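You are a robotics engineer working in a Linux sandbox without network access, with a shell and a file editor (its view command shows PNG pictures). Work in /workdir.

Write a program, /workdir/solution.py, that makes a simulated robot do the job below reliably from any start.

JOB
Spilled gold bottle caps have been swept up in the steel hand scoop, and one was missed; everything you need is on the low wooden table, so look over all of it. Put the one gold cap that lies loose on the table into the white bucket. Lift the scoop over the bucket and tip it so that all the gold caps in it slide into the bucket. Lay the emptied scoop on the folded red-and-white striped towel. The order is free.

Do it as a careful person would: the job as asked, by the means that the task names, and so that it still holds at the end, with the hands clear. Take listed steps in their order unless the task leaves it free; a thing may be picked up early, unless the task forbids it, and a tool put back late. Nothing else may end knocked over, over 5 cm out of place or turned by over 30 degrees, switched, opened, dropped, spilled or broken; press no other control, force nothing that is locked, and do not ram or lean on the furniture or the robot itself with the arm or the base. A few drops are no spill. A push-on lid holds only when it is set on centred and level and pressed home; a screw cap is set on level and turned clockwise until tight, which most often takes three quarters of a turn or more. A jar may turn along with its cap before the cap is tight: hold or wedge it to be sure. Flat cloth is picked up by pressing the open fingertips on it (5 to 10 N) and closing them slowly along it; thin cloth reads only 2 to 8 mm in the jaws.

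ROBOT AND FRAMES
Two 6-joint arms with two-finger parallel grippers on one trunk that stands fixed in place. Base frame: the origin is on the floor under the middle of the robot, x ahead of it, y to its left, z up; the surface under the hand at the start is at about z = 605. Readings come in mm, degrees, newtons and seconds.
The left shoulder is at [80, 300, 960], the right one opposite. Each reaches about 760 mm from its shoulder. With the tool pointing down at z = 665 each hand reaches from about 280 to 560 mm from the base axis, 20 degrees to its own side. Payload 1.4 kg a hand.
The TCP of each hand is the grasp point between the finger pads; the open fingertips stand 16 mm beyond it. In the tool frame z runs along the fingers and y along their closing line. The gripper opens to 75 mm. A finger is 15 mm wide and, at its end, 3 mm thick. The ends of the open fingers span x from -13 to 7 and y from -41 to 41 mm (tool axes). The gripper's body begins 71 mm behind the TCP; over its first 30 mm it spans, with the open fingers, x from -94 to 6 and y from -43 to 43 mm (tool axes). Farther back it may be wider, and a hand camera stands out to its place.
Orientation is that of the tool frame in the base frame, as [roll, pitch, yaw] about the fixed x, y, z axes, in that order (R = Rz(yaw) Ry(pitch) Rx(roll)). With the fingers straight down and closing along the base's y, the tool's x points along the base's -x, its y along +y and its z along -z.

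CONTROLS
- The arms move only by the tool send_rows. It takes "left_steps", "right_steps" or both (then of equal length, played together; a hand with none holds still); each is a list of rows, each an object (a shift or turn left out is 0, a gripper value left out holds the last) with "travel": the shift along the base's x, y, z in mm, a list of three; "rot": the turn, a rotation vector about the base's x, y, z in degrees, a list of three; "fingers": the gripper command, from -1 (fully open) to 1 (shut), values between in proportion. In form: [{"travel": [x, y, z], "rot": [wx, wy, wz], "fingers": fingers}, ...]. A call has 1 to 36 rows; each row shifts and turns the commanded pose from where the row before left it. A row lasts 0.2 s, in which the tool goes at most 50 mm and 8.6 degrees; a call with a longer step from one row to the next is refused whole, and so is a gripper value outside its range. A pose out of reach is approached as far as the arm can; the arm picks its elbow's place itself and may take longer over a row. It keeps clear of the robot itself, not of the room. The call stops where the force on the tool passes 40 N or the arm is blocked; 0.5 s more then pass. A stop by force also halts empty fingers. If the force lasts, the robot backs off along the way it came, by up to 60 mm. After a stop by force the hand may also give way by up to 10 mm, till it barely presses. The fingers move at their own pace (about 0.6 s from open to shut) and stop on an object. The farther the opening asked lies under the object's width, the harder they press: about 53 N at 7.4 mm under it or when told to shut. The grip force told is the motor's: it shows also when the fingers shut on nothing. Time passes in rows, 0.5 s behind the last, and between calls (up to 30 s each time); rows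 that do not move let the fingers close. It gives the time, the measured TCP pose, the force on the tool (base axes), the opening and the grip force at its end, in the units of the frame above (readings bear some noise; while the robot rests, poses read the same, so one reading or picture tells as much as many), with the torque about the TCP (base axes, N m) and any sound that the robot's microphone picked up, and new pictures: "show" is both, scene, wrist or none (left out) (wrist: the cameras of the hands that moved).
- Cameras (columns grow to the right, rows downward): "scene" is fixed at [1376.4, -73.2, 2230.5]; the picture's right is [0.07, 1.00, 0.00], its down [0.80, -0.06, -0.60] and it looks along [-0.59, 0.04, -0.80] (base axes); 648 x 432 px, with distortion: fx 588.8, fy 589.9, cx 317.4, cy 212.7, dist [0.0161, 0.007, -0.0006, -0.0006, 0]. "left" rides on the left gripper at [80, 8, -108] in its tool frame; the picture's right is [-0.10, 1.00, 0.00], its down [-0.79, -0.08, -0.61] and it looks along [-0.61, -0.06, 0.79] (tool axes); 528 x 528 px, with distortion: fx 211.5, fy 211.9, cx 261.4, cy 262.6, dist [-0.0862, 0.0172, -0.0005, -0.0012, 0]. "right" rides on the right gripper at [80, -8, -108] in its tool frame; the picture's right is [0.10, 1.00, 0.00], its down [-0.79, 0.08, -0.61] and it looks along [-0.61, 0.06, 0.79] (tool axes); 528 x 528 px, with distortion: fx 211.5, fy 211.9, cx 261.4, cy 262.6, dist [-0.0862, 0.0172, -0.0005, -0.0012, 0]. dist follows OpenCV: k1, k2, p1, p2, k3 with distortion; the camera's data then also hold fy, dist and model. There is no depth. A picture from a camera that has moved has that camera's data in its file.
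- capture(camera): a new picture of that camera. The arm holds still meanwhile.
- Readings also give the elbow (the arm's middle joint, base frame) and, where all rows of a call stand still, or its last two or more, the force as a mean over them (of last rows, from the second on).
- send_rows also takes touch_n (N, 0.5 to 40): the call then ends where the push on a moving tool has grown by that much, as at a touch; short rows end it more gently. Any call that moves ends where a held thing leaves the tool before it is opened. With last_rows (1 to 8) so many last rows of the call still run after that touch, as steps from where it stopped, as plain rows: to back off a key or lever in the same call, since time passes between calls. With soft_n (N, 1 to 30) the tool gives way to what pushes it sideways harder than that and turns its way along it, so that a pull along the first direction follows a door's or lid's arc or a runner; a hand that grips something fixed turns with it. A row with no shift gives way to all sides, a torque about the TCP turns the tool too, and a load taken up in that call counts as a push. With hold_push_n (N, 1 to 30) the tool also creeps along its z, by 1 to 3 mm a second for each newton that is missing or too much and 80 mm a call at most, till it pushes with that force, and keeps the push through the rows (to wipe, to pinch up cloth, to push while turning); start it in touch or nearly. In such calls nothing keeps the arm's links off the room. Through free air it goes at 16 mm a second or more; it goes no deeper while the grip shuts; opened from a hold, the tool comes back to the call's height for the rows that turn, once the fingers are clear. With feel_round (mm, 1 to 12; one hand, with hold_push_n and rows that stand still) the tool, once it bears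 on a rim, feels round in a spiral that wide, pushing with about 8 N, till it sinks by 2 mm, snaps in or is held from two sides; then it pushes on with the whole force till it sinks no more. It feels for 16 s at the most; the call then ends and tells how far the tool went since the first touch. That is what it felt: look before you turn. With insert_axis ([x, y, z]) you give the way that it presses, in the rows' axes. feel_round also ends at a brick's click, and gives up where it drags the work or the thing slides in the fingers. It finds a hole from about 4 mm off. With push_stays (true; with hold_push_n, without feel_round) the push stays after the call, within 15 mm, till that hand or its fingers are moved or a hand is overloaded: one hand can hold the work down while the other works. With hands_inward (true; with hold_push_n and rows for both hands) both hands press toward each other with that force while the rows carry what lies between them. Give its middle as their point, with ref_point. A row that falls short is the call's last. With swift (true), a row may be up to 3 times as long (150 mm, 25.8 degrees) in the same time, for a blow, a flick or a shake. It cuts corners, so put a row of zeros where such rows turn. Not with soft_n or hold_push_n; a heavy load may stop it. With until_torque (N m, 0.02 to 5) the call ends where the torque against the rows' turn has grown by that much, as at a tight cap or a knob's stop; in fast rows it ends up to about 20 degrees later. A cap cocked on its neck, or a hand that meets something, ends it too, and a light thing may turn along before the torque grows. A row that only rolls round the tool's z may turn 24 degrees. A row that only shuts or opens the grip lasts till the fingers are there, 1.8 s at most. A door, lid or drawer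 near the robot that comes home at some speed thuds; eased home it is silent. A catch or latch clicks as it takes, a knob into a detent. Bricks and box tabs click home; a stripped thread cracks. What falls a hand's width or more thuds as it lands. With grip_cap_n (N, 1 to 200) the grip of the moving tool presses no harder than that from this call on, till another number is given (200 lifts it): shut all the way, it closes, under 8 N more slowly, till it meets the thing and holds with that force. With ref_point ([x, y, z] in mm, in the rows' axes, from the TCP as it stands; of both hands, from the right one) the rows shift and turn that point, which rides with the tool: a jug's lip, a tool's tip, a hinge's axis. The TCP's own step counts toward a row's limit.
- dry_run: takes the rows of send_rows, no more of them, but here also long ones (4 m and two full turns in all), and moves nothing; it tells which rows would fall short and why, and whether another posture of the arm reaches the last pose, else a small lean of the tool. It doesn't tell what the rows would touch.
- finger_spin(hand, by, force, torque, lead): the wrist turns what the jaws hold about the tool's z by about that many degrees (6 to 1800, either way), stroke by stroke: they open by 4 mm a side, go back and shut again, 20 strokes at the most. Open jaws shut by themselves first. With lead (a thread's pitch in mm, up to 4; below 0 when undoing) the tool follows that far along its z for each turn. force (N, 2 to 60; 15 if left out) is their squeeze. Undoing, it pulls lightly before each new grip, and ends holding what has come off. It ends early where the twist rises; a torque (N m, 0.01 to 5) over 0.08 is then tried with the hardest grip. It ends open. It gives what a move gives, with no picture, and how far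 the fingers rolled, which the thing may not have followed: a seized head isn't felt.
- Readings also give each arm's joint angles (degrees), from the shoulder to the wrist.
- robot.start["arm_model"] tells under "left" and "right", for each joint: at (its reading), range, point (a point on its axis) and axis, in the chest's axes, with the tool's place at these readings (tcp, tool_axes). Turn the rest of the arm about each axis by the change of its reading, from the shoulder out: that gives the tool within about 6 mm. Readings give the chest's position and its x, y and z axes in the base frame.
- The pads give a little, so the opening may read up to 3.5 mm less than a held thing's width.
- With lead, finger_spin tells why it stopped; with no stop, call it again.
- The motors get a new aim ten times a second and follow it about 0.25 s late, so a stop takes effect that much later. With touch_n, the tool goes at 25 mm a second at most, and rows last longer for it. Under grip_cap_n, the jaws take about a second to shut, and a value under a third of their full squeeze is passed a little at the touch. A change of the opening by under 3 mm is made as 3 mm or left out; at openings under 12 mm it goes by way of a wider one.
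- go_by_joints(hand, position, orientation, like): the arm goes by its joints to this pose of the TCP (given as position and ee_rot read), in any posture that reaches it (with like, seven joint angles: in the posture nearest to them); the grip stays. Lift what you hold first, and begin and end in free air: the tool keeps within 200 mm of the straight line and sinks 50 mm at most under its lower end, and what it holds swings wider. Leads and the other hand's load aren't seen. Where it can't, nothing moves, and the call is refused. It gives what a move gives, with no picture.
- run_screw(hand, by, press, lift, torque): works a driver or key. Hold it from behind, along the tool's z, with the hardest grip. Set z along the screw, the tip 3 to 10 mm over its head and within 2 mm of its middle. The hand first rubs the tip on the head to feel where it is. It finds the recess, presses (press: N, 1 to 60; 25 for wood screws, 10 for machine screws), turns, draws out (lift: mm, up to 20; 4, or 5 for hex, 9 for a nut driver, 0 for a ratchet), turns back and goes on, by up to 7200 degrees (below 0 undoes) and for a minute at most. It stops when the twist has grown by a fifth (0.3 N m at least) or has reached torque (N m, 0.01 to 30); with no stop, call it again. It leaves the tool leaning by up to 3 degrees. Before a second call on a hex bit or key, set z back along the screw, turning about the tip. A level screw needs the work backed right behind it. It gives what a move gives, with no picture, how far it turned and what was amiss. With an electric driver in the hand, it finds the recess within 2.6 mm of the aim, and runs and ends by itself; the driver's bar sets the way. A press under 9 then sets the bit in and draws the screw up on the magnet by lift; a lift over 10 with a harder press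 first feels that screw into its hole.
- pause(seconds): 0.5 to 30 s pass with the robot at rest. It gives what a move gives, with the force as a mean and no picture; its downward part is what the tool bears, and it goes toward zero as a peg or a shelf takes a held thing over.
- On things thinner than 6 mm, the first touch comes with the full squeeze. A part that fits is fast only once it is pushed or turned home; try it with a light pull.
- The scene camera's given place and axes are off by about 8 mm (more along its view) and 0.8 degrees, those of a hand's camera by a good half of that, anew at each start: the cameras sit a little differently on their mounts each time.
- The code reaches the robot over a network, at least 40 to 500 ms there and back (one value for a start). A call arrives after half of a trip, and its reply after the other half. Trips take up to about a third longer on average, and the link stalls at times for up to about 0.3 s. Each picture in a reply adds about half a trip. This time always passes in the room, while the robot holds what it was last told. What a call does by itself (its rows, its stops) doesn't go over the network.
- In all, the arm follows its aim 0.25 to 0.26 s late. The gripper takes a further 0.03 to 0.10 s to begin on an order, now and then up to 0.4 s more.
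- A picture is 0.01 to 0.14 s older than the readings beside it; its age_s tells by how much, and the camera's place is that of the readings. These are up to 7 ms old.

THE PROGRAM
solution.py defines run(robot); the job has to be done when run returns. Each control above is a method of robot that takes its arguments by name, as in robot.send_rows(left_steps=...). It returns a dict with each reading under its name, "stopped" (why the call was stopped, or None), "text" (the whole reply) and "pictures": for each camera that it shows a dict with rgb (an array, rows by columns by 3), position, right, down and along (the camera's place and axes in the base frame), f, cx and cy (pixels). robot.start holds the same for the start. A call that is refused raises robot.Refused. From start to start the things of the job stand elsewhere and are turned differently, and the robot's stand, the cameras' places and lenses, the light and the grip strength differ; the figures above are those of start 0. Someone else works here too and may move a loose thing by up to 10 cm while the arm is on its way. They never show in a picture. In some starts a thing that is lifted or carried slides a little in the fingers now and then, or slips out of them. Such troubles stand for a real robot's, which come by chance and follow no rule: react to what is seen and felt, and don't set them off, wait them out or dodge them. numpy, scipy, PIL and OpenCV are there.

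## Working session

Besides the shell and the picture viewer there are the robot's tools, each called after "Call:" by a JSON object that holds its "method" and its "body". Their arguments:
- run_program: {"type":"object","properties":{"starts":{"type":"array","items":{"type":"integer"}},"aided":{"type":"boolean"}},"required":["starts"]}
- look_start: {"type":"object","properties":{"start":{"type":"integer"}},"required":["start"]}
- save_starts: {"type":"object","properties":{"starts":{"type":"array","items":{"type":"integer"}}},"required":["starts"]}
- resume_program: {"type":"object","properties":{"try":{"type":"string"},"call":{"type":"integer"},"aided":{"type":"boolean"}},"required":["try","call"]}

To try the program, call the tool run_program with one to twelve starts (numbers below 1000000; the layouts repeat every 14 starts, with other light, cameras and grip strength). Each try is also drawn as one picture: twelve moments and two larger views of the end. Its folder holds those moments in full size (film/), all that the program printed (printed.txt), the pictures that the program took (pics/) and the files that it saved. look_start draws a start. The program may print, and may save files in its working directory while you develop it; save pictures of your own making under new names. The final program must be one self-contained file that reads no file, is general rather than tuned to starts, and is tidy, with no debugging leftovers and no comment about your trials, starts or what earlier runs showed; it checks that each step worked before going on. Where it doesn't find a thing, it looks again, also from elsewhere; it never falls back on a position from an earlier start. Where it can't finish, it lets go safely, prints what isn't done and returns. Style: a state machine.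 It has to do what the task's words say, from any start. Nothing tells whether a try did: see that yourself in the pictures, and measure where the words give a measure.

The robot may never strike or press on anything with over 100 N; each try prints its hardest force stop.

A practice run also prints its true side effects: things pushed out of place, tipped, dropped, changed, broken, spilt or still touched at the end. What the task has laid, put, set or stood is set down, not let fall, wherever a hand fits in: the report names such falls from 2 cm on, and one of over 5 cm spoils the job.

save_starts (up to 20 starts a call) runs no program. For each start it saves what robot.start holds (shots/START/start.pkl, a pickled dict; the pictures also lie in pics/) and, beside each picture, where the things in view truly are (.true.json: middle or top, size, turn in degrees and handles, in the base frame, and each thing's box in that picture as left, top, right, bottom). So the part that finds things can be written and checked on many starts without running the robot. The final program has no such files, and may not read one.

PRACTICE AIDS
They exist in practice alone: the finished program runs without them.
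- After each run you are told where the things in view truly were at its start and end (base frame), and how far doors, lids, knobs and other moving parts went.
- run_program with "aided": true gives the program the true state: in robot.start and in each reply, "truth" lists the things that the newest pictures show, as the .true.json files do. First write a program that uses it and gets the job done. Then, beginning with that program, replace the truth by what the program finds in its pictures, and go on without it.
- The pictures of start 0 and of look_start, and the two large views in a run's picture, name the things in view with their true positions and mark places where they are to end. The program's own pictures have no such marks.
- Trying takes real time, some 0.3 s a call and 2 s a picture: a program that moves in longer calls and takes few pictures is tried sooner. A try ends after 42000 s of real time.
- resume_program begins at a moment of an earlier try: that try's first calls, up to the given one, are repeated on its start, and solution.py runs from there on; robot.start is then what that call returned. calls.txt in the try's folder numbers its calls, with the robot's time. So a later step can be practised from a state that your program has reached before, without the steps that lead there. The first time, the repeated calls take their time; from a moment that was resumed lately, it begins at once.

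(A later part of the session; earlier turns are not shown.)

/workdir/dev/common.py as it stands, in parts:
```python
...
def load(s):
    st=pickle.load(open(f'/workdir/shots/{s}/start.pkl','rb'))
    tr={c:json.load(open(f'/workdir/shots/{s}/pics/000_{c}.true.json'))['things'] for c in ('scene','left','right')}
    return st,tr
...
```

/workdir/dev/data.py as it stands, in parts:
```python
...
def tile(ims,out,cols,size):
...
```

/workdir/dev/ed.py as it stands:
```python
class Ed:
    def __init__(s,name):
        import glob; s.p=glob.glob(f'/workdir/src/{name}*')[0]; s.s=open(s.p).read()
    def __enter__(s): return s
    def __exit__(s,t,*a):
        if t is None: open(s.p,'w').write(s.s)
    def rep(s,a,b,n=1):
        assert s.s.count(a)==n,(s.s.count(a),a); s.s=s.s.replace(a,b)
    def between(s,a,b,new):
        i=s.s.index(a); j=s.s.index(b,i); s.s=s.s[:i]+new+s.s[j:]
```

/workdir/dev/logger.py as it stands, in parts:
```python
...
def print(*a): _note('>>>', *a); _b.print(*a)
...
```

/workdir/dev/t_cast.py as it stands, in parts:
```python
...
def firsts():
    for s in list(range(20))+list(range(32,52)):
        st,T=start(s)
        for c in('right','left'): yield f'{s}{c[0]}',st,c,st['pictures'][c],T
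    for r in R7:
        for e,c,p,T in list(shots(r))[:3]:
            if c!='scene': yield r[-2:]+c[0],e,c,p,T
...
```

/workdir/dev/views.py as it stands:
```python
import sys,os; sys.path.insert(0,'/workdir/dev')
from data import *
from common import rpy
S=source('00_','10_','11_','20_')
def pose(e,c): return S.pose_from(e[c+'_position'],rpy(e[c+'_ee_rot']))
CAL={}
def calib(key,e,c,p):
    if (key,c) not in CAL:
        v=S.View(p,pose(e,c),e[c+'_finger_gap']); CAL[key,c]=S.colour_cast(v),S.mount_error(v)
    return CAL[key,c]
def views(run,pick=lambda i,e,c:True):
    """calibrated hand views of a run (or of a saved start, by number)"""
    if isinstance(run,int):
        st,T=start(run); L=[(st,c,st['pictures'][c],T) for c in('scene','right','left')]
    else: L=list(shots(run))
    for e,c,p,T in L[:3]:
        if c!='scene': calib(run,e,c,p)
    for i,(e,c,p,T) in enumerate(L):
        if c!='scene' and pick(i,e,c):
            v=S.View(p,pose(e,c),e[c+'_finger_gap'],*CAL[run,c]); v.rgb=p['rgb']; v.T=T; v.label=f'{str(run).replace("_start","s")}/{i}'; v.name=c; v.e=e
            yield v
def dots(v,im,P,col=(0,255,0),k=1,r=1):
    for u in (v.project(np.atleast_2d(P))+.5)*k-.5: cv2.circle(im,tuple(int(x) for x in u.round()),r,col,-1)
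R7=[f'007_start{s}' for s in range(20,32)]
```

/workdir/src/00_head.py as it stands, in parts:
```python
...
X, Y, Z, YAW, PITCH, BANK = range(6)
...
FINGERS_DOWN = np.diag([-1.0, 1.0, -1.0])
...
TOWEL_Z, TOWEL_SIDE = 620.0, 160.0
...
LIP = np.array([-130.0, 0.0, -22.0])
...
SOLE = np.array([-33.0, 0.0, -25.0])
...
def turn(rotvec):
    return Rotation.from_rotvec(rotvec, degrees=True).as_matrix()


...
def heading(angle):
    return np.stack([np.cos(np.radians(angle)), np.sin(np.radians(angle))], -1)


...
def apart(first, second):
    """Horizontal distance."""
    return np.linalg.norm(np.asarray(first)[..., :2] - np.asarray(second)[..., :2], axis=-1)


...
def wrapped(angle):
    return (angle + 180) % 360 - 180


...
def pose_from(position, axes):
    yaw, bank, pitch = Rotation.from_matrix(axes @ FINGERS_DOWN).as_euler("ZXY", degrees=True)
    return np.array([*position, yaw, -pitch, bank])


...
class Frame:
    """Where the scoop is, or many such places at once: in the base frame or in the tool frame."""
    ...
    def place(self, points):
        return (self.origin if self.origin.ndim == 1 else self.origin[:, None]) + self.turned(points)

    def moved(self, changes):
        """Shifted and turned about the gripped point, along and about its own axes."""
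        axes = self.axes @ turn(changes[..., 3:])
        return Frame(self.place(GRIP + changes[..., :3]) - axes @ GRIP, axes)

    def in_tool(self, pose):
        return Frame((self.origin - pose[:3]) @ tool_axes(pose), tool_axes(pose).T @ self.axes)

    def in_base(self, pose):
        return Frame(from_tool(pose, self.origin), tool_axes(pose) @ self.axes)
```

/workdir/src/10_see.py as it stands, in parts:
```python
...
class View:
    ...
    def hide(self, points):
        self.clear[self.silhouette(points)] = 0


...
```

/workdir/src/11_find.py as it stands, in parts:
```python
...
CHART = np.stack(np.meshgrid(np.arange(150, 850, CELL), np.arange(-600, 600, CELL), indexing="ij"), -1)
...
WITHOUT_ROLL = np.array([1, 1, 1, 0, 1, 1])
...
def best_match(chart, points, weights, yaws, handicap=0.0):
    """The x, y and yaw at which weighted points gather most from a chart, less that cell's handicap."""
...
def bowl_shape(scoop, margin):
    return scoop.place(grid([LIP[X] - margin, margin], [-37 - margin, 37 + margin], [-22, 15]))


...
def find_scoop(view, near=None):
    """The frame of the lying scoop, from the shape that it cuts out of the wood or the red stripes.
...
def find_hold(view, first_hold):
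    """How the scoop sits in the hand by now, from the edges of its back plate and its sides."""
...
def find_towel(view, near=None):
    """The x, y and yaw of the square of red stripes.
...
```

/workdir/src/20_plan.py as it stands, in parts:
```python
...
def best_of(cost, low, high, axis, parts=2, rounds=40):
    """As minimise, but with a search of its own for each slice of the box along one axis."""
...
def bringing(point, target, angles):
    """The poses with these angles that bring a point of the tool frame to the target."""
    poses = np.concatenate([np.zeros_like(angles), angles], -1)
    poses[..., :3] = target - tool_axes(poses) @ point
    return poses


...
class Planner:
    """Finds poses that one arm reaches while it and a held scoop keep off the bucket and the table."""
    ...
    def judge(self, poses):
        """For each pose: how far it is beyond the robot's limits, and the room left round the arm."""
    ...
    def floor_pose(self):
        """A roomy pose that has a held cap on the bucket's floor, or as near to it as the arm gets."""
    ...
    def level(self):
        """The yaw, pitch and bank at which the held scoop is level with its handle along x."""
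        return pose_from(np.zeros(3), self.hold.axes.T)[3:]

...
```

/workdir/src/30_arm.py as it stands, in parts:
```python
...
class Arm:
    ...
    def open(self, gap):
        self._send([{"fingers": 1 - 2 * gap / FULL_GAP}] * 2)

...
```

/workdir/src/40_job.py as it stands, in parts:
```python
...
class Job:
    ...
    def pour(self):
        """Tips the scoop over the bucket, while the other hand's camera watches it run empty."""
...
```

Call:
{"method": "run_program", "body": {"starts": [80,84,69,75,96,97,99,100,101,102,104,107], "aided": true}}

```text
start 80: the program ran to its end; ended at 175 s after 107 calls; force stops 0; side effects: none; picture: runs/019_start80/film.png
truly, at the start (base frame, mm): spare screw cap middle [523.0, -227.0, 613.0], turned -90.0 degrees; bucket middle [600.0, -50.0, 737.0], turned -90.0 degrees; flour scoop middle [550.0, 260.0, 626.0], turned 0.0 degrees; spare screw cap middle [550.0, 258.0, 622.0], turned -90.0 degrees; spare screw cap middle [514.0, 259.0, 621.0], turned -90.0 degrees; folded tea towel middle [440.0, 120.0, 613.0], turned -90.0 degrees; bucket handle middle [467.0, -50.0, 843.0], turned to 93.0 degrees (shut 93.0, open -93.0)
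truly, at the end (base frame, mm): bucket middle [596.0, -52.0, 737.0], turned -90.0 degrees; flour scoop middle [445.0, 138.0, 643.0], turned 58.0 degrees; folded tea towel middle [440.0, 120.0, 613.0], turned -90.0 degrees; bucket handle middle [464.0, -53.0, 843.0], turned to 93.0 degrees (shut 93.0, open -93.0)
truly, parts that move: bucket handle turns from 93 (shut) to -93 (open) degrees: 93 at the start, 93 to 93 on the way, 93 at the end
The job is done.

start 84: the program ran to its end; ended at 228 s after 125 calls; force stops 0; side effects: none; picture: runs/019_start84/film.png
truly, at the start (base frame, mm): spare screw cap middle [353.0, -267.0, 613.0], turned -49.0 degrees; bucket middle [550.0, -50.0, 737.0], turned -90.0 degrees; flour scoop middle [500.0, 260.0, 626.0], turned 0.0 degrees; spare screw cap middle [500.0, 258.0, 622.0], turned -90.0 degrees; spare screw cap middle [464.0, 259.0, 621.0], turned -90.0 degrees; folded tea towel middle [390.0, 120.0, 613.0], turned -90.0 degrees; bucket handle middle [417.0, -50.0, 843.0], turned to 93.0 degrees (shut 93.0, open -93.0)
truly, at the end (base frame, mm): bucket middle [550.0, -50.0, 737.0], turned -90.0 degrees; flour scoop middle [387.0, 123.0, 642.0], turned 73.0 degrees; spare screw cap middle [507.0, -8.0, 617.0], turned -21.0 degrees; spare screw cap middle [534.0, -114.0, 617.0], turned -61.0 degrees; folded tea towel middle [390.0, 120.0, 613.0], turned -90.0 degrees; bucket handle middle [417.0, -50.0, 843.0], turned to 93.0 degrees (shut 93.0, open -93.0)
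truly, parts that move: bucket handle turns from 93 (shut) to -93 (open) degrees: 93 at the start, 93 to 93 on the way, 93 at the end
The job is done.

start 69: the program ran to its end; ended at 213 s after 111 calls; force stops 0; side effects: none; picture: runs/019_start69/film.png
truly, at the start (base frame, mm): spare screw cap middle [449.0, -345.0, 613.0], turned 21.0 degrees; bucket middle [500.0, -50.0, 737.0], turned -90.0 degrees; flour scoop middle [450.0, 260.0, 626.0], turned 0.0 degrees; spare screw cap middle [450.0, 258.0, 622.0], turned -90.0 degrees; spare screw cap middle [414.0, 259.0, 621.0], turned -90.0 degrees; folded tea towel middle [340.0, 120.0, 613.0], turned -90.0 degrees; bucket handle middle [367.0, -50.0, 843.0], turned to 93.0 degrees (shut 93.0, open -93.0)
truly, at the end (base frame, mm): spare screw cap middle [544.0, -78.0, 617.0], turned 155.0 degrees; bucket middle [500.0, -50.0, 737.0], turned -90.0 degrees; flour scoop middle [352.0, 115.0, 642.0], turned 45.0 degrees; spare screw cap middle [433.0, -32.0, 617.0], turned -115.0 degrees; spare screw cap middle [463.0, -60.0, 617.0], turned 18.0 degrees; folded tea towel middle [340.0, 120.0, 613.0], turned -90.0 degrees; bucket handle middle [367.0, -50.0, 843.0], turned to 93.0 degrees (shut 93.0, open -93.0)
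truly, parts that move: bucket handle turns from 93 (shut) to -93 (open) degrees: 93 at the start, 93 to 93 on the way, 93 at the end
The job is done.

start 75: the program ran to its end; ended at 352 s after 197 calls; force stops 0; side effects: none; picture: runs/019_start75/film.png
truly, at the start (base frame, mm): spare screw cap middle [437.0, -258.0, 613.0], turned 36.0 degrees; bucket middle [550.0, -50.0, 737.0], turned -90.0 degrees; flour scoop middle [500.0, 260.0, 626.0], turned 0.0 degrees; spare screw cap middle [500.0, 258.0, 622.0], turned -90.0 degrees; spare screw cap middle [464.0, 259.0, 621.0], turned -90.0 degrees; folded tea towel middle [390.0, 120.0, 613.0], turned -90.0 degrees; bucket handle middle [417.0, -50.0, 843.0], turned to 93.0 degrees (shut 93.0, open -93.0)
truly, at the end (base frame, mm): spare screw cap middle [561.0, -61.0, 617.0], turned -87.0 degrees; bucket middle [551.0, -50.0, 737.0], turned -90.0 degrees; flour scoop middle [391.0, 106.0, 643.0], turned 54.0 degrees; spare screw cap middle [511.0, -17.0, 617.0], turned -5.0 degrees; spare screw cap middle [468.0, -47.0, 617.0], turned -109.0 degrees; folded tea towel middle [390.0, 120.0, 613.0], turned -90.0 degrees; bucket handle middle [418.0, -50.0, 843.0], turned to 93.0 degrees (shut 93.0, open -93.0)
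truly, parts that move: bucket handle turns from 93 (shut) to -93 (open) degrees: 93 at the start, 93 to 93 on the way, 93 at the end
POUR: stopped in row 7 (left hand): the held thing left the tool
The job is done, except for any cap that rolled off the table when the scoop slipped.

start 96: the program ran to its end; ended at 190 s after 110 calls; force stops 0; side effects: none; picture: runs/019_start96/film.png
truly, at the start (base frame, mm): spare screw cap middle [530.0, -283.0, 613.0], turned -80.0 degrees; bucket middle [550.0, -50.0, 737.0], turned -90.0 degrees; flour scoop middle [500.0, 260.0, 626.0], turned 0.0 degrees; spare screw cap middle [500.0, 258.0, 622.0], turned -90.0 degrees; spare screw cap middle [464.0, 259.0, 621.0], turned -90.0 degrees; folded tea towel middle [390.0, 120.0, 613.0], turned -90.0 degrees; bucket handle middle [417.0, -50.0, 843.0], turned to 93.0 degrees (shut 93.0, open -93.0)
truly, at the end (base frame, mm): bucket middle [550.0, -51.0, 737.0], turned -90.0 degrees; flour scoop middle [382.0, 112.0, 643.0], turned 75.0 degrees; spare screw cap middle [509.0, -86.0, 617.0], turned 9.0 degrees; folded tea towel middle [390.0, 120.0, 613.0], turned -90.0 degrees; bucket handle middle [417.0, -50.0, 843.0], turned to 93.0 degrees (shut 93.0, open -93.0)
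truly, parts that move: bucket handle turns from 93 (shut) to -93 (open) degrees: 93 at the start, 93 to 93 on the way, 93 at the end
The job is done.

start 97: the program ran to its end; ended at 180 s after 113 calls; force stops 0; side effects: none; picture: runs/019_start97/film.png
truly, at the start (base frame, mm): spare screw cap middle [449.0, -345.0, 613.0], turned 21.0 degrees; bucket middle [500.0, -50.0, 737.0], turned -90.0 degrees; flour scoop middle [450.0, 260.0, 626.0], turned 0.0 degrees; spare screw cap middle [450.0, 258.0, 622.0], turned -90.0 degrees; spare screw cap middle [414.0, 259.0, 621.0], turned -90.0 degrees; folded tea towel middle [340.0, 120.0, 613.0], turned -90.0 degrees; bucket handle middle [367.0, -50.0, 843.0], turned to 93.0 degrees (shut 93.0, open -93.0)
truly, at the end (base frame, mm): bucket middle [500.0, -50.0, 737.0], turned -90.0 degrees; flour scoop middle [346.0, 121.0, 642.0], turned 52.0 degrees; spare screw cap middle [426.0, -69.0, 617.0], turned 7.0 degrees; folded tea towel middle [340.0, 120.0, 613.0], turned -90.0 degrees; bucket handle middle [368.0, -50.0, 843.0], turned to 93.0 degrees (shut 93.0, open -93.0)
truly, parts that move: bucket handle turns from 93 (shut) to -93 (open) degrees: 93 at the start, 93 to 93 on the way, 93 at the end
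The job is done.

start 99: the program ran to its end; ended at 182 s after 109 calls; force stops 0; side effects: none; picture: runs/019_start99/film.png
truly, at the start (base frame, mm): spare screw cap middle [444.0, -321.0, 613.0], turned -10.0 degrees; bucket middle [500.0, -100.0, 737.0], turned -90.0 degrees; flour scoop middle [450.0, 210.0, 626.0], turned 0.0 degrees; spare screw cap middle [450.0, 208.0, 622.0], turned -90.0 degrees; spare screw cap middle [414.0, 209.0, 621.0], turned -90.0 degrees; folded tea towel middle [340.0, 70.0, 613.0], turned -90.0 degrees; bucket handle middle [367.0, -100.0, 843.0], turned to 93.0 degrees (shut 93.0, open -93.0)
truly, at the end (base frame, mm): bucket middle [492.0, -98.0, 737.0], turned -88.0 degrees; flour scoop middle [345.0, 69.0, 642.0], turned 45.0 degrees; spare screw cap middle [463.0, -120.0, 617.0], turned 49.0 degrees; spare screw cap middle [436.0, -164.0, 625.0], turned -59.0 degrees; folded tea towel middle [340.0, 70.0, 613.0], turned -90.0 degrees; bucket handle middle [360.0, -103.0, 843.0], turned to 93.0 degrees (shut 93.0, open -93.0)
truly, parts that move: bucket handle turns from 93 (shut) to -93 (open) degrees: 93 at the start, 93 to 93 on the way, 93 at the end
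The job is done.

start 100: the program ran to its end; ended at 174 s after 108 calls; force stops 0; side effects: none; picture: runs/019_start100/film.png
truly, at the start (base frame, mm): spare screw cap middle [389.0, -207.0, 613.0], turned -135.0 degrees; bucket middle [500.0, 0.0, 737.0], turned -90.0 degrees; flour scoop middle [450.0, 310.0, 626.0], turned 0.0 degrees; spare screw cap middle [450.0, 308.0, 622.0], turned -90.0 degrees; spare screw cap middle [414.0, 309.0, 621.0], turned -90.0 degrees; folded tea towel middle [340.0, 170.0, 613.0], turned -90.0 degrees; bucket handle middle [367.0, 0.0, 843.0], turned to 93.0 degrees (shut 93.0, open -93.0)
truly, at the end (base frame, mm): bucket middle [500.0, 0.0, 737.0], turned -90.0 degrees; flour scoop middle [351.0, 168.0, 642.0], turned 46.0 degrees; folded tea towel middle [340.0, 170.0, 613.0], turned -90.0 degrees; bucket handle middle [367.0, 0.0, 843.0], turned to 93.0 degrees (shut 93.0, open -93.0)
truly, parts that move: bucket handle turns from 93 (shut) to -93 (open) degrees: 93 at the start, 93 to 93 on the way, 93 at the end
The job is done.

start 101: the program ran to its end; ended at 173 s after 105 calls; force stops 0; side effects: none; picture: runs/019_start101/film.png
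truly, at the start (base frame, mm): spare screw cap middle [365.0, -329.0, 613.0], turned 62.0 degrees; bucket middle [511.0, -127.0, 737.0], turned -4.0 degrees; flour scoop middle [450.0, 260.0, 626.0], turned 0.0 degrees; spare screw cap middle [450.0, 258.0, 622.0], turned -90.0 degrees; spare screw cap middle [414.0, 259.0, 621.0], turned -90.0 degrees; folded tea towel middle [340.0, 120.0, 613.0], turned -90.0 degrees; bucket handle middle [501.0, -259.0, 843.0], turned to 93.0 degrees (shut 93.0, open -93.0)
truly, at the end (base frame, mm): bucket middle [512.0, -127.0, 737.0], turned -4.0 degrees; flour scoop middle [348.0, 118.0, 642.0], turned 43.0 degrees; folded tea towel middle [340.0, 120.0, 613.0], turned -90.0 degrees; bucket handle middle [502.0, -259.0, 843.0], turned to 93.0 degrees (shut 93.0, open -93.0)
truly, parts that move: bucket handle turns from 93 (shut) to -93 (open) degrees: 93 at the start, 93 to 93 on the way, 93 at the end
The job is done.

start 102: the program ran to its end; ended at 194 s after 116 calls; force stops 0; side effects: none; picture: runs/019_start102/film.png
truly, at the start (base frame, mm): spare screw cap middle [501.0, -229.0, 613.0], turned 133.0 degrees; bucket middle [500.0, -50.0, 737.0], turned -90.0 degrees; flour scoop middle [450.0, 260.0, 626.0], turned 0.0 degrees; spare screw cap middle [450.0, 258.0, 622.0], turned -90.0 degrees; spare screw cap middle [414.0, 259.0, 621.0], turned -90.0 degrees; folded tea towel middle [340.0, 120.0, 613.0], turned -90.0 degrees; bucket handle middle [367.0, -50.0, 843.0], turned to 93.0 degrees (shut 93.0, open -93.0)
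truly, at the end (base frame, mm): spare screw cap middle [535.0, -88.0, 617.0], turned -40.0 degrees; bucket middle [500.0, -50.0, 737.0], turned -90.0 degrees; flour scoop middle [337.0, 104.0, 642.0], turned 56.0 degrees; spare screw cap middle [439.0, -99.0, 617.0], turned -104.0 degrees; spare screw cap middle [462.0, -123.0, 617.0], turned 36.0 degrees; folded tea towel middle [340.0, 120.0, 613.0], turned -90.0 degrees; bucket handle middle [368.0, -50.0, 843.0], turned to 93.0 degrees (shut 93.0, open -93.0)
truly, parts that move: bucket handle turns from 93 (shut) to -93 (open) degrees: 93 at the start, 93 to 93 on the way, 93 at the end
The job is done.

start 104: the program ran to its end; ended at 176 s after 106 calls; force stops 0; side effects: none; picture: runs/019_start104/film.png
truly, at the start (base frame, mm): spare screw cap middle [348.0, -255.0, 613.0], turned 3.0 degrees; bucket middle [500.0, -50.0, 737.0], turned -90.0 degrees; flour scoop middle [450.0, 260.0, 626.0], turned 0.0 degrees; spare screw cap middle [450.0, 258.0, 622.0], turned -90.0 degrees; spare screw cap middle [414.0, 259.0, 621.0], turned -90.0 degrees; folded tea towel middle [340.0, 120.0, 613.0], turned -90.0 degrees; bucket handle middle [367.0, -50.0, 843.0], turned to 93.0 degrees (shut 93.0, open -93.0)
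truly, at the end (base frame, mm): spare screw cap middle [529.0, -79.0, 617.0], turned -168.0 degrees; bucket middle [499.0, -48.0, 737.0], turned -88.0 degrees; flour scoop middle [348.0, 122.0, 642.0], turned 48.0 degrees; spare screw cap middle [472.0, -67.0, 625.0], turned -93.0 degrees; spare screw cap middle [470.0, -99.0, 617.0], turned 176.0 degrees; folded tea towel middle [340.0, 120.0, 613.0], turned -90.0 degrees; bucket handle middle [366.0, -52.0, 843.0], turned to 93.0 degrees (shut 93.0, open -93.0)
truly, parts that move: bucket handle turns from 93 (shut) to -93 (open) degrees: 93 at the start, 93 to 93 on the way, 93 at the end
The job is done.

start 107: the program ran to its end; ended at 223 s after 126 calls; force stops 0; side effects: none; picture: runs/019_start107/film.png
truly, at the start (base frame, mm): spare screw cap middle [417.0, -272.0, 613.0], turned -173.0 degrees; bucket middle [550.0, -100.0, 737.0], turned -90.0 degrees; flour scoop middle [500.0, 210.0, 626.0], turned 0.0 degrees; spare screw cap middle [500.0, 208.0, 622.0], turned -90.0 degrees; spare screw cap middle [464.0, 209.0, 621.0], turned -90.0 degrees; folded tea towel middle [390.0, 70.0, 613.0], turned -90.0 degrees; bucket handle middle [417.0, -100.0, 843.0], turned to 93.0 degrees (shut 93.0, open -93.0)
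truly, at the end (base frame, mm): bucket middle [551.0, -100.0, 737.0], turned -90.0 degrees; flour scoop middle [382.0, 62.0, 643.0], turned 74.0 degrees; folded tea towel middle [390.0, 70.0, 613.0], turned -90.0 degrees; bucket handle middle [419.0, -100.0, 843.0], turned to 93.0 degrees (shut 93.0, open -93.0)
truly, parts that move: bucket handle turns from 93 (shut) to -93 (open) degrees: 93 at the start, 93 to 93 on the way, 93 at the end
The job is done.
```

```bash
cd /workdir && python3 dev/sum.py 019; python3 dev/slides.py 019; cat dev/moves.py; python3 dev/moves.py 019
```

```text
019_start69 L13 t212 n111 bucket[0. 0.] towel[0. 0.] scoop-towel[12. -5. 29.] tilt3 in3 rel628.1 short0 
019_start75 L5 t352 n197 bucket[1. 0.] towel[0. 0.] scoop-towel[  1. -14.  30.] tilt23 in3 rel627.2 short0 POUR: stopped in row 7 (left hand): the held thing left the tool
019_start80 L10 t175 n107 bucket[-4. -2.] towel[0. 0.] scoop-towel[ 5. 18. 30.] tilt21 in3 rel655.6 short0 
019_start84 L0 t226 n125 bucket[0. 0.] towel[0. 0.] scoop-towel[-3.  3. 29.] tilt1 in3 rel632. short0 
019_start96 L12 t189 n110 bucket[ 0. -1.] towel[0. 0.] scoop-towel[-8. -8. 30.] tilt23 in3 rel632.3 short0 
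019_start97 L13 t179 n113 bucket[0. 0.] towel[0. 0.] scoop-towel[ 6.  1. 29.] tilt2 in3 rel629.3 short0 
019_start99 L1 t181 n109 bucket[-8.  2.] towel[0. 0.] scoop-towel[ 5. -1. 29.] tilt0 in3 rel625.1 short0 
019_start100 L2 t174 n108 bucket[0. 0.] towel[0. 0.] scoop-towel[11. -2. 29.] tilt3 in3 rel631.6 short0 
019_start101 L3 t172 n105 bucket[1. 0.] towel[0. 0.] scoop-towel[ 8. -2. 29.] tilt0 in3 rel631.2 short0 
019_start102 L4 t194 n116 bucket[0. 0.] towel[0. 0.] scoop-towel[ -3. -16.  29.] tilt4 in3 rel627.7 short0 
019_start104 L6 t176 n106 bucket[-1.  2.] towel[0. 0.] scoop-towel[ 8.  2. 29.] tilt1 in3 rel625.7 short0 
019_start107 L9 t222 n126 bucket[1. 0.] towel[0. 0.] scoop-towel[-8. -8. 30.] tilt23 in3 rel625.8 short0 
019s100 z628 F56 g21.2 [-3]
019s101 z631 F58 g21.7 g21.3 [-8]
019s102 z624 F54 g20.8 [-2]
019s104 z626 F52 g21.3 [0]
019s107 z620 F53 g20.9 [3] g20.2 [-4] [3] [-3]
019s69 z627 F54 g21.1 [-4]
019s75 z629 F54 g21.3 SLIP@pour>retreat
019s75 z629 F54 g21.3 [-16] [-4] [4] [-6] [?]
019s80 z625 F58 g21.2 [3]
019s84 z626 F54 g21.3 [2] [-2] [4] [0] [4]
019s96 z623 F59 g21.1 [5]
019s97 z625 F54 g21.1 [1] g20.7
019s99 z631 F60 g21.6 [-2]
"""when things jumped without being held"""
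import sys,glob,re; sys.path.insert(0,'/workdir/dev')
from data import *
for d in sorted(sum([glob.glob('/workdir/runs/'+a+'*') for a in sys.argv[1:]],[])):
    try: L=pickle.load(open(d+'/log.pkl','rb'))
    except Exception: continue
    last=None
    for e in L:
        if not e.get('truth'): continue
        now={}
        for t in e['truth']: now.setdefault(t['name'],t)
        if last and not any(w in e['tag'] for w in('recover',)):
            for n,t in now.items():
                if n in last and 'handle' not in n and (n in('bucket','folded tea towel') or ('pick_' in e['tag'])):
                    dd=np.array(t['centre'])-last[n]['centre']
                    if 12<np.linalg.norm(dd)<130: print(d.split('/')[-1],n,last[n]['centre'][:2],dd,t['yaw']-last[n]['yaw'],f"t{tl:.0f}-{e['time']:.0f}",e['tag'],np.round(e['right_position']),np.round(e['left_position']))
        last={**(last or {}),**now}; tl=e['time']
019_start69 spare screw cap [449.0, -345.0] [55. 11.  0.] -6.0 t30-35 pick_cap>grasp>approach [ 455. -344.  660.] [ 369.  300. 1049.]
019_start75 spare screw cap [437.0, -258.0] [-14.  98.   0.] 0.0 t28-32 pick_cap>grasp>approach [ 430. -257.  660.] [ 369.  301. 1049.]
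```

```bash
cd /workdir && cat > dev/t_hold.py <<'E'
import sys,glob,re,os; sys.path.insert(0,'/workdir/dev')
from views import *
from multiprocessing import Pool
C=np.array([-26,0,-4.])
def cases(run):
    f=f'/tmp/holdcases_{run}.pkl'; firsts=pickle.load(open(f,'rb')) if os.path.exists(f) else {}
    first=None
    for v in views(run,lambda i,e,c:c=='left' and (e['tag'] in('pick_scoop>grasp','lay_scoop>approach') or e['tag'].endswith('look_past_scoop'))):
        t=v.T['scoop']
        if v.e['tag']=='pick_scoop>grasp':
            if v.label not in firsts:
                ax=S.turn(t['yaw']*S.UP); s=S.find_scoop(v,S.Frame(np.array(t['centre'])-ax@C,ax)); firsts[v.label]=s and (s.origin,s.axes); pickle.dump(firsts,open(f,'wb'))
            if firsts[v.label] is None: continue
            first=S.Frame(*firsts[v.label]).in_tool(v.pose); first.origin-=first.place(S.GRIP)*[1,1,.5]
            bias=(t['centre']-first.in_base(v.pose).place(C))[2]
        elif first: yield v,first,bias
def one(run):
    o=run
    for v,first,bias in cases(run):
        h=S.find_hold(v,first); fb=first.in_base(v.pose)
        true=np.degrees((v.T['scoop']['centre']-fb.place(C)-bias*S.UP)@fb.axes[:,2]/79)
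        o+=f" {v.e['tag'][0]}{true:.0f}/"+('None' if h is None else f"{np.degrees((h.place(S.LIP)-first.place(S.LIP))@first.axes[:,2]/183):.0f}")
    return o
if __name__=='__main__':
    runs=[d.split('/')[-1] for a in sys.argv[1:] for d in sorted(glob.glob('/workdir/runs/'+a+'*'))]
    with Pool(2) as p: print('\n'.join(p.map(one,runs,1)))
E
python3 dev/t_hold.py 019; dev/pr 019_start99 400 | grep -B3 "truth.*bucket" | cut -c1-170 | tail -22
python3 - <<'E'
import sys; sys.path.insert(0,'dev')
from t_hold import *
ims=[]
for run,ks in(('019_start75',(0,1,3,6)),('019_start84',(0,4)),('019_start101',(0,3))):
    for k,(v,first,b) in enumerate(cases(run)):
        if k in ks:
            im=v.rgb.copy(); h=S.find_hold(v,first)
            if h: dots(v,im,h.in_base(v.pose).place(np.vstack([S.SCOOP_BACK,S.SCOOP_SIDES])[::3]))
            ims.append((v.label,im[0:380,70:450]))
tile(ims,'/tmp/a.png',4,330)
E
```

```text
019_start100 p-1/-3 p-4/-3 p-12/-4 l0/-3 l-0/-3 l1/-3
019_start101 p-11/-9 p-10/-9 p-6/-10 l-11/-9 l-11/-9
019_start102 p-1/-1 p-4/-1 p-8/-1 l-1/-0 l0/-1 l-1/-1 l-0/-1 l-1/-1 l-1/-1
019_start104 p-0/1 p-2/1 p2/1 l-1/1 l-2/0
019_start107 p4/3 p4/3 p10/4 l0/-2 l-1/-2 l-1/-2 l-0/-2 l0/4 l-0/-2 l-1/-2 l0/-3
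019_start69 p-4/-3 p-8/-4 p-4/-5 l-7/-3 l-7/-4
019_start75 p-2/-12 p-10/-1 p-9/3 p-10/2 p-9/-1 l-8/-5 l-9/-5 l-8/-5 l-8/-5 l-8/-5
019_start80 p1/2 p0/2 p9/2 l1/2 l2/2
019_start84 p1/2 p6/2 p7/6 l7/5 l9/5 l9/5 l9/None l9/5 l9/None l8/5 l8/5
019_start96 p6/7 p8/6 p15/5 l5/5 l6/5
019_start97 p0/1 p-3/0 p3/0 l-2/1 l-2/1 l-2/1 l-1/1
019_start99 p-1/-1 p-3/-1 p-6/-1 l-1/-1 l-1/-1
 truth {'bucket': ([500, -100, 737], -90, 0), 'scoop': ([450, 210, 626], 0, 0), 'towel': ([340, 70, 613], -90, 0), 'caps': [[444, -321, 613], [450, 208, 622], [414, 209, 
--
#46 t71.9 r put_cap>release>open n2 [ 524.3 -134.5 625.1 142.4 -22.3 -3.1] F[2.6, 1.1, -0.3] g41.6/0.1 
#47 t76 r put_cap>retreat n17 [ 525.2 -141.4 923 141.5 -22.9 -0.9] F[-4, -3, -3.9] g41.6/0.1 
#48 capture right pic15 put_cap
 truth {'bucket': ([492, -98, 737], -88, 0), 'caps': [[521, -141, 617], [450, 208, 622], [414, 209, 621]]}
```

View /tmp/a.png

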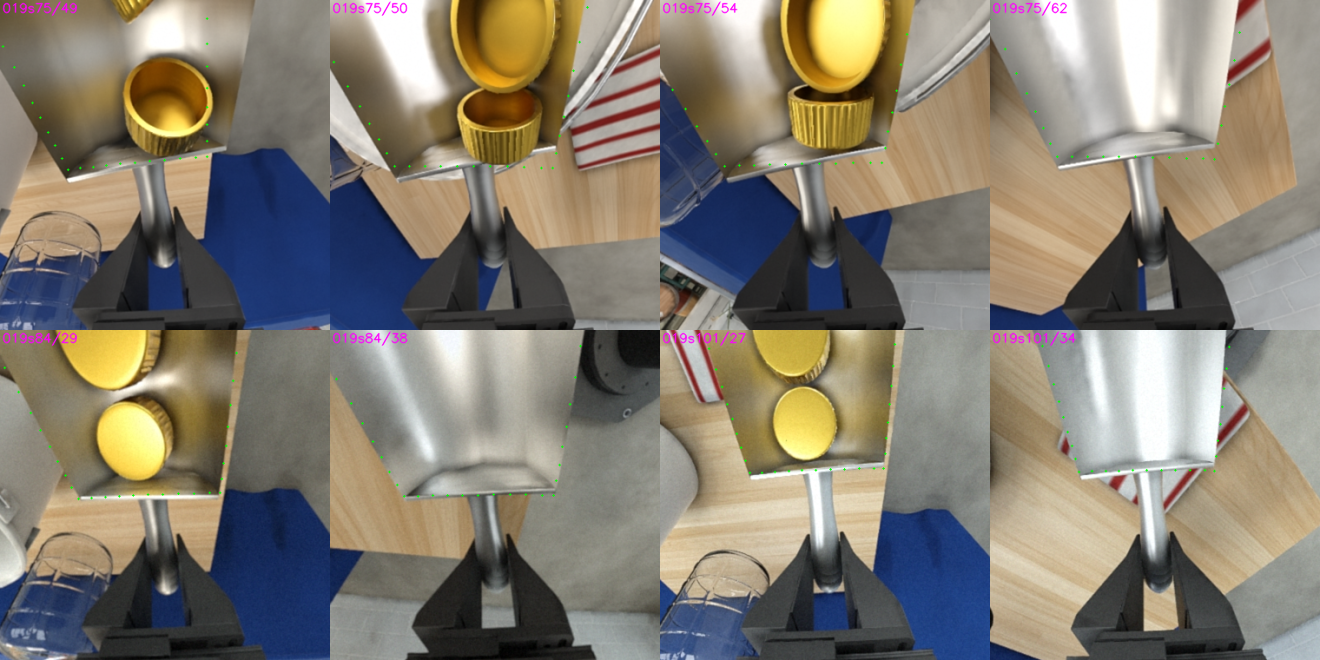

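```bash
cd /workdir && for s in 84 107 102; do dev/pr 019_start$s 300 | sed -n '/lay_scoop/,/release/p' | grep -v "follow_bucket\|find_bucket\|capture\|truth\|lower" | sed 's/F\[.*//; s/#[0-9]* t[0-9.]* l lay_scoop>//; s/find_//' | tr '\n' ' ' | cut -c1-1500; echo; echo; done
python3 - <<'E'
import sys; sys.path.insert(0,'dev')
from views import *
for d in sorted(glob.glob('runs/014*')+glob.glob('runs/019*')):
    L=pickle.load(open(d+'/log.pkl','rb')); B=[];P=[]
    for e in L:
        if e['tag'].startswith('put_cap'):
            if e.get('truth'): B+=[t['centre'][:2] for t in e['truth'] if t['name']=='bucket']
            if e['tag'].endswith('open'): P=pose(e,'right'); b=np.array(B[-1])
    pl=S.Planner(-1,b,42); w=pl.floor_pose()
    print(d[5:].replace('_start','s'),b,'moved',np.array(B[-1])-b,P.round(),'room',pl.judge(P[None])[1].round(),'best',pl.judge(w[None])[1].round(),end=' | ' if 0 else '\n')
E
```

```text
approach>travel n10 [421.9 190.9 929.9 43.4 7.5 0.5]  approach n8 [421.6 190.5 746.1 43.2 7.9 -0.1]   hold (([ 54.4, 0.4, -14.3]), ([1.8, 4.4, 0.1]))  towel [363 129 -21] approach n10 [350.3 220.3 737.2 97.2 14 0.8]   hold (([ 54.3, 1.1, -13.5]), ([1.4, 4.5, 0.1]))  towel [363 129 -9] approach n6 [348.1 220.5 677.6 97.3 14 0.7]   hold (([51.5, -2 , -8.6]), ([4.7, 0.5, 0 ]))  towel [363 72 -21] approach n7 [366.2 162.7 740.5 82.8 10.6 -3.7]   hold (([ 54 , 0.8, -13.9]), ([1.5, 4.5, 0.1]))  towel [363 72 -9] approach n4 [371.3 175.5 739.8 76 13.9 -4.3]   hold (([ 54 , 1 , -13.7]), ([2 , 3.7, 0.1]))  towel [363 72 -9] approach n6 [369.2 177.5 676.9 76 13.9 -4.3]   hold (([ 54.8, 0.6, -13.9]), ([1.6, 4.4, 0.1]))  towel [363 111 -5] approach n6 [395.2 195.5 740.9 67.9 14 0 ]   hold (([ 54.6, 0.5, -13.6]), ([1.9, 3.9, 0.1]))  towel [363 111 -9] approach n6 [394.5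 196 678 68 14 0.4]   hold (([ 55.7, 0.9, -15 ]), ([2.1, 4.3, 0.1]))  towel [366 114 -5] approach n3 [398.4 197.6 678 68 14.1 0.2]  release>open n2 [404.8 195.6 646.7 68 14.1 -0.2]  #117 t212 l lay_scoop n7 [395.5 197.9 736.6 67.9 14 0.8]  check_laid>look_over_scoop n5 [367.2 116.6 742.2 67.7 0.5 -0.2]  check_laid>look_over_scoop n5 [396.1 191.5 738.2 67.9 13 0.3]   scoop (([386.5, 144.4, 643.3]), ([69., 0., 0]))  shows_gold False  towel [381 114 -5] #121 t220 l survey>look_for>travel>retreat n9 [396.2 193.4 928 67.8 13.1 0.8]  #122 t223.2 l survey>look_for>travel n12 [332.4 330 958.4 0.1 4.8 0.2]  #123 t226.4 r survey>look


approach>travel n12 [386.9 152.1 928.7 70.9 12.7 0.7]  approach n9 [392.5 148.5 741.5 73.5 12.8 -0.6]   hold (([ 49.2, 1.8, -10.8]), ([-0.2, -3.5, 0 ]))  towel [366 66 -7] approach n5 [408.3 137.5 737.2 58.7 6.9 0 ]   hold (([ 49.2, 1.3, -10.8]), ([-0 , -3.3, 0 ]))  towel [366 66 -15] approach n6 [408.8 137.3 672.6 58.7 6.8 0.2]   hold (([ 49.4, 1.3, -10.8]), ([-0.2, -3.4, 0 ]))  towel [363 42 -27] approach n8 [373 129.6 731.7 81.8 7.2 0.9]   hold (([ 49.3, 1.8, -10.6]), ([-0.3, -3.2, 0 ]))  towel [363 42 -15] approach n6 [374.1 128.9 672.8 82.1 7 0.2]   hold (([ 44.1, -0.8, -14.9]), ([1.4, 3.3, 0 ]))  towel [372 42 -15] approach n6 [385.3 131.3 731.7 72 13.2 -5.2]   hold (([ 49.5, 1.7, -10.4]), ([-0.1, -2.9, 0 ]))  towel [372 42 -7] approach n3 [396.5 122.9 737.8 71.2 7.6 -4 ]   hold (([ 49.4, 1.1, -10.5]), ([ 0.2, -3.2, -0 ]))  towel [372 51 -11] approach n6 [395.4 132.7 673 71.2 7.5 -3.3]   hold (([ 49.6, 1.6, -11.1]), ([-0.2, -4.1, 0 ]))  towel [372 48 -15] approach n3 [396.5 130.6 673.3 71 7.5 -3.5]  release>open n2 [401.3 125.3 643.5 71.1 7.3 -3.8]  #118 t207.8 l lay_scoop n7 [397.5 130.5 733.4 71.2 7.3 -3.5]  check_laid>look_over_scoop n5 [370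 57.6 738.6 71.3 -0.3 -4.8]  check_laid>look_over_scoop n5 [397.9 127.6 734.1 71.1 6.3 -3.8]   scoop (([379.7, 78 , 644 ]), ([71.7, 0 , 0 ]))  shows_gold False  towel [381 57 -3] #122 t215.6 l survey>look_for>travel>retreat n9 [387.5 128.1 926.9 65.2 6.6 -3.1]  #123 t218.8 l survey>look_for>travel n12 [330.5 330 957.6 0 4.9 0.4]  


approach>travel n10 [415.4 195.4 931.3 42.7 3.7 0.2]  approach n9 [415.5 195.3 745.2 42.7 4.3 -0.6]   hold (([55.3, 0.2, -5.7]), ([ 0.6, -1 , -0 ]))  towel [345 126 9] approach n6 [410.4 189.4 678.3 42.6 4.2 0 ]   hold (([55.2, -0 , -5.7]), ([ 1 , -1.5, -0 ]))  towel [312 111 9] approach n6 [364.8 186.3 736.7 53.6 3.9 1.2]   hold (([55.5, -0 , -5.9]), ([ 0.5, -1.7, -0 ]))  towel [318 93 21] approach n6 [369.2 167.6 677.7 53.9 4.1 0.2]   hold (([55.5, -0 , -6.2]), ([ 0.7, -1.5, -0 ]))  towel [333 108 9] approach n5 [383.4 181.1 736.9 54.1 4.2 0.4]   hold (([55.1, -0.2, -5.7]), ([ 0.8, -1 , -0 ]))  towel [333 96 -3] approach n6 [384.5 170.1 677.6 54 4.2 0.3]   hold (([55.5, -0 , -6.9]), ([ 1.2, -2.5, -0 ]))  towel [324 93 -15] approach n3 [375.8 167.7 673.9 53.9 4.1 0.6]  release>open n2 [376.5 164.2 643.3 53.9 4.1 0.2]  #108 t180.5 l lay_scoop n7 [381.3 169.8 735.1 54.1 3.9 0.8]  check_laid>look_over_scoop n5 [321.9 105.3 736.7 53.8 0.3 -1.2]  check_laid>look_over_scoop n5 [385.4 167 744 54.2 3.4 -0.5]   scoop (([346.2, 112.7, 647.6]), ([55.4, 0 , 0 ]))  shows_gold False  towel [339 102 -3] #112 t187.9 l survey>look_for>travel>retreat n9 [382.7 179.2 929.9 54.2 3.1 0.8]  #113 t190.6 l survey>look_for>travel n10 [333 330.3 959.6 0.1 5 0.4]  #114 t193.9 r survey>look_for>travel n13 [ 329.3 -330.9 961.9 0.2 5.8 0 ]   cap None  cap None >>> The job is done. 


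014s41 [554. -66.] moved [0. 0.] [580. -61. 629. 143.  -7.  -7.] room [7.] best [14.]
014s70 [550. -50.] moved [0. 0.] [570. -55. 631. 145. -11.  -3.] room [10.] best [13.]
014s71 [ 500. -100.] moved [-1.  0.] [ 530. -132.  626.  142.  -22.   -2.] room [16.] best [20.]
014s72 [461. -35.] moved [0. 0.] [492. -63. 629. 152. -22.  -2.] room [14.] best [20.]
014s73 [428. -89.] moved [0. 0.] [ 469. -116.  634.  148.  -23.   -3.] room [19.] best [20.]
014s74 [500. -50.] moved [0. 0.] [535. -83. 632. 146. -21.  -2.] room [17.] best [19.]
014s75 [550. -50.] moved [0. 0.] [567. -66. 625. 144. -12.  -2.] room [9.] best [13.]
014s76 [501. -50.] moved [-1.  1.] [531. -80. 626. 147. -22.  -2.] room [12.] best [19.]
014s77 [500.   0.] moved [0. 0.] [523.  -6. 625. 152. -15.  -2.] room [8.] best [16.]
014s78 [500. -50.] moved [-1.  0.] [532. -81. 624. 147. -21.  -2.] room [14.] best [19.]
014s79 [ 550. -100.] moved [0. 0.] [ 572. -123.  625.  138.  -16.   -3.] room [12.] best [17.]
014s80 [599. -50.] moved [0. 0.] [621. -40. 661. 141.  -2. -21.] room [7.] best [5.]
019s100 [500.   0.] moved [0. 0.] [530. -16. 632. 149. -16.  -3.] room [17.] best [16.]
019s101 [ 512. -127.] moved [0. 0.] [ 546. -159.  631.  138.  -22.   -2.] room [19.] best [20.]
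019s102 [500. -50.] moved [0. 0.] [534. -84. 628. 146. -22.  -2.] room [16.] best [19.]
019s104 [500. -48.] moved [-1.  0.] [531. -80. 626. 147. -21.  -2.] room [14.] best [19.]
019s107 [ 551. -100.] moved [0. 0.] [ 574. -121.  626.  138.  -17.   -3.] room [13.] best [16.]
019s69 [500. -50.] moved [0. 0.] [534. -64. 628. 146. -20.  -3.] room [9.] best [19.]
019s75 [551. -50.] moved [0. 0.] [568. -67. 627. 142. -12.  -3.] room [9.] best [13.]
019s80 [597. -52.] moved [-1.  0.] [616. -42. 656. 141.  -1. -21.] room [7.] best [6.]
019s84 [550. -50.] moved [0. 0.] [571. -54. 632. 145. -11.  -3.] room [10.] best [13.]
019s96 [550. -51.] moved [0. 0.] [573. -48. 632. 145.  -9.  -5.] room [6.] best [13.]
019s97 [500. -50.] moved [0. 0.] [535. -63. 629. 147. -20.  -3.] room [9.] best [19.]
019s99 [494. -99.] moved [-2.  1.] [ 524. -134.  625.  142.  -22.   -3.] room [16.] best [20.]
```

```bash
cd /workdir && python3 - <<'E'
import sys; sys.path.insert(0,'dev')
from ed import Ed
with Ed('00') as e:
    e.between('def pose_from(','@dataclass\nclass Cap','''def tool_angles(axes):
    yaw, bank, pitch = Rotation.from_matrix(axes @ FINGERS_DOWN).as_euler("ZXY", degrees=True).T
    return np.stack([yaw, -pitch, bank], -1)


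''')
    e.rep('''    angles = np.stack([pose[..., YAW], pose[..., BANK], -pose[..., PITCH]], -1)
    return Rotation.from_euler("ZXY", angles, degrees=True).as_matrix() @ FINGERS_DOWN
''','''    return attitude(pose[..., YAW:]) @ FINGERS_DOWN
''')
    e.rep('def tool_axes(pose):','''def attitude(angles):
    yaw, pitch, bank = angles.T
    return Rotation.from_euler("ZXY", np.stack([yaw, bank, -pitch], -1), degrees=True).as_matrix()


def tool_axes(pose):''')
with Ed('30') as e:
    e.rep('pose_from(reply[self.name + "_position"], axes)','np.r_[reply[self.name + "_position"], tool_angles(axes)]')
with Ed('20') as e:
    e.between('    def level(self):','    def pour(self)','''    def carrying(self, point, target, angles):
        """The poses that give the held scoop this yaw, tip and bank and bring a point of it to the target."""
        return bringing(self.hold.place(point), target, tool_angles(attitude(angles) @ self.hold.axes.T))

''')
    e.rep('bringing(self.hold.place(LIP), lips, chain[:, 2:] + self.level())','self.carrying(LIP, lips, chain[:, 2:])')
    e.rep('bringing(self.hold.place(SOLE), [*towel[:2], TOWEL_Z + 1], wrapped(angles + self.level()))','self.carrying(SOLE, [*towel[:2], TOWEL_Z + 1], angles)')
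    e.rep('''[-90, -90, yaw - 90, -5, -36, -90, -90, yaw - 90, 74, -36],
                              [90, 90, yaw + 90, 12, 36, 90, 90, yaw + 90, 84, 36]''','''[-90, -90, yaw - 90, -5, -45, -90, -90, yaw - 90, 74, -36],
                              [90, 90, yaw + 90, 12, 36, 90, 90, yaw + 90, 84, 36]''')
with Ed('11') as e:
    e.rep('''[3, 1, 2, 4, 4, 2]''','''[3, 1, 2, 8, 4, 2]''')
    e.rep('''    change = best_of(cost, [-12, -2, -6, -14, -43, -11], [12, 2, 6, 14, 5, 11], axis=4, parts=8)
    return first_hold.moved(change * WITHOUT_ROLL) if''','''    change = best_of(cost, [-12, -2, -6, -30, -42, -11], [12, 2, 6, 12, 12, 11], axis=4, parts=9)
    return first_hold.moved(change) if''')
    e.rep('''    yaws = np.arange(-45, 45, 6)
    if near is not None:
        chart -= 2e-6 * apart(CHART, near) ** 2
        yaws = near[2] + np.arange(-12, 13, 4)
''','''    yaws, handicap = np.arange(-45, 45, 6), 0.0
    if near is not None:
        yaws, handicap = near[2:], HH * apart(CHART, near)
''')
    e.rep('best_match(chart - chart.min(), square, None, yaws)','best_match(chart - chart.min(), square, None, yaws, handicap)')
    e.rep('CELL = 3.0\n','CELL = 3.0\nHH = 4\n')
E
sed -i 's/S.pose_from(e\[c+._position.\],rpy(e\[c+._ee_rot.\]))/np.r_[e[c+"_position"],S.tool_angles(rpy(e[c+"_ee_rot"]))]/' dev/views.py
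sed -i "s/p = pose_from(o\[h + '_position'\], \(Rotation.*as_matrix()\))/p = np.r_[o[h + '_position'], tool_angles(\1)]/" dev/logger.py; grep -n "tool_angles" dev/logger.py dev/views.py | cut -c1-150
sed -i 's|first.axes\[:,2\]/183):.0f}")|first.axes[:,2]/183):.0f}r{np.degrees(np.arcsin(h.axes[:,1]@first.axes[:,2])):.0f}")|' dev/t_hold.py
python3 dev/t_hold.py 019
cat > dev/t_towel.py <<'E'
import sys; sys.path.insert(0,'/workdir/dev')
from t_hold import *
def one(run):
    out=[]
    for v,first,b in cases(run):
        if v.e['tag'][0]!='l': continue
        h=S.find_hold(v,first) or first; hb=h.in_base(v.pose); v.hide(S.bowl_shape(hb,MARGIN))
        t=np.r_[(np.array(v.T['towel']['centre'])-v.T['scoop']['centre']+hb.place(C))[:2],0]
        row=[]
        for S.HH in HS:
            e=[]
            for d in [(0,0)]+[70*S.heading(a) for a in(0,90,180,270)]:
                f=S.find_towel(v,t+[*d,0]); e.append(-1 if f is None else S.apart(f,t))
            row.append(e)
        out.append(row)
    return out
HS=(1,2,4,6)
for MARGIN in 3,8:
    with Pool(2) as p: R=np.array(sum(p.map(one,[d.split('/')[-1] for a in sys.argv[1:] for d in sorted(glob.glob('/workdir/runs/'+a+'*'))],1),[]))
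    for i,h in enumerate(HS): a,m=R[:,i,0],R[:,i,1:].ravel(); print(MARGIN,h,len(a),'unmoved: none',(a<0).sum(),np.sort(a)[-6:].round(),'| moved: none %.2f'%(m<0).mean(),np.percentile(m[m>=0],[25,50,75,90]).round())
E
python3 dev/t_towel.py 019
```

```text
dev/logger.py:33:        p = np.r_[o[h + '_position'], tool_angles(Rotation.from_euler('xyz', o[h + '_ee_rot'], degrees=True).as_matrix())]
dev/views.py:5:def pose(e,c): return np.r_[e[c+"_position"],S.tool_angles(rpy(e[c+"_ee_rot"]))]
019_start100 p-1/-3r-6 p-4/-3r-9 p-12/-4r-7 l0/-3r-7 l-0/-3r-7 l1/-3r-8
019_start101 p-11/-8r-7 p-10/-9r-10 p-6/-10r-9 l-11/-9r-10 l-11/-9r-11
019_start102 p-1/-1r-8 p-4/-1r-5 p-8/-1r-6 l-1/-0r-6 l0/-1r-6 l-1/-1r-6 l-0/-1r-6 l-1/-1r-6 l-1/-1r-4
019_start104 p-0/1r-3 p-2/1r-5 p2/1r-13 l-1/1r-5 l-2/0r-6
019_start107 p4/3r-0 p4/3r-1 p10/6r-2 l0/-2r-9 l-1/-2r-9 l-1/-2r-10 l-0/-2r-9 l0/6r-18 l-0/-2r-9 l-1/-2r-8 l0/-2r-9
019_start69 p-4/-3r-13 p-8/-4r-5 p-4/-4r-13 l-7/-3r-13 l-7/-4r-8
019_start75 p-2/0r-25 p-10/-2r-14 p-9/3r-15 p-10/-1r-20 p-9/-3r-21 l-8/-5r-19 l-9/-4r-19 l-8/-5r-19 l-8/-5r-19 l-8/-5r-18
019_start80 p1/2r-1 p0/2r-3 p9/2r-1 l1/2r-2 l2/2r-2
019_start84 p1/4r0 p6/2r1 p7/7r-5 l7/5r-5 l9/5r-7 l9/6r-8 l9/5r-5 l9/5r-5 l9/8r-14 l8/6r-6 l8/6r-4
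019_start96 p6/8r-1 p8/7r-5 p15/5r-6 l5/5r-5 l6/5r-6
019_start97 p0/1r-4 p-3/0r-4 p3/0r-6 l-2/1r-4 l-2/1r-5 l-2/1r-5 l-1/1r-6
019_start99 p-1/-1r-5 p-3/-1r-4 p-6/-2r-3 l-1/-1r-6 l-1/-1r-5
3 1 46 unmoved: none 0 [16. 19. 21. 21. 22. 37.] | moved: none 0.00 [12. 34. 69. 72.]
3 2 46 unmoved: none 0 [13. 13. 14. 15. 16. 17.] | moved: none 0.03 [14. 42. 70. 72.]
3 4 46 unmoved: none 0 [ 9. 10. 10. 10. 13. 15.] | moved: none 0.03 [13. 65. 70. 71.]
3 6 46 unmoved: none 0 [ 8.  8.  9. 10. 10. 15.] | moved: none 0.03 [14. 68. 70. 71.]
8 1 46 unmoved: none 0 [14. 14. 15. 21. 21. 25.] | moved: none 0.00 [21. 53. 70. 72.]
8 2 46 unmoved: none 0 [ 9. 12. 13. 13. 15. 16.] | moved: none 0.02 [19. 68. 70. 72.]
8 4 46 unmoved: none 0 [ 7.  7.  9.  9. 10. 10.] | moved: none 0.02 [20. 68. 70. 71.]
8 6 46 unmoved: none 0 [ 6.  6.  6.  6.  7. 10.] | moved: none 0.02 [26. 69. 70. 71.]
```

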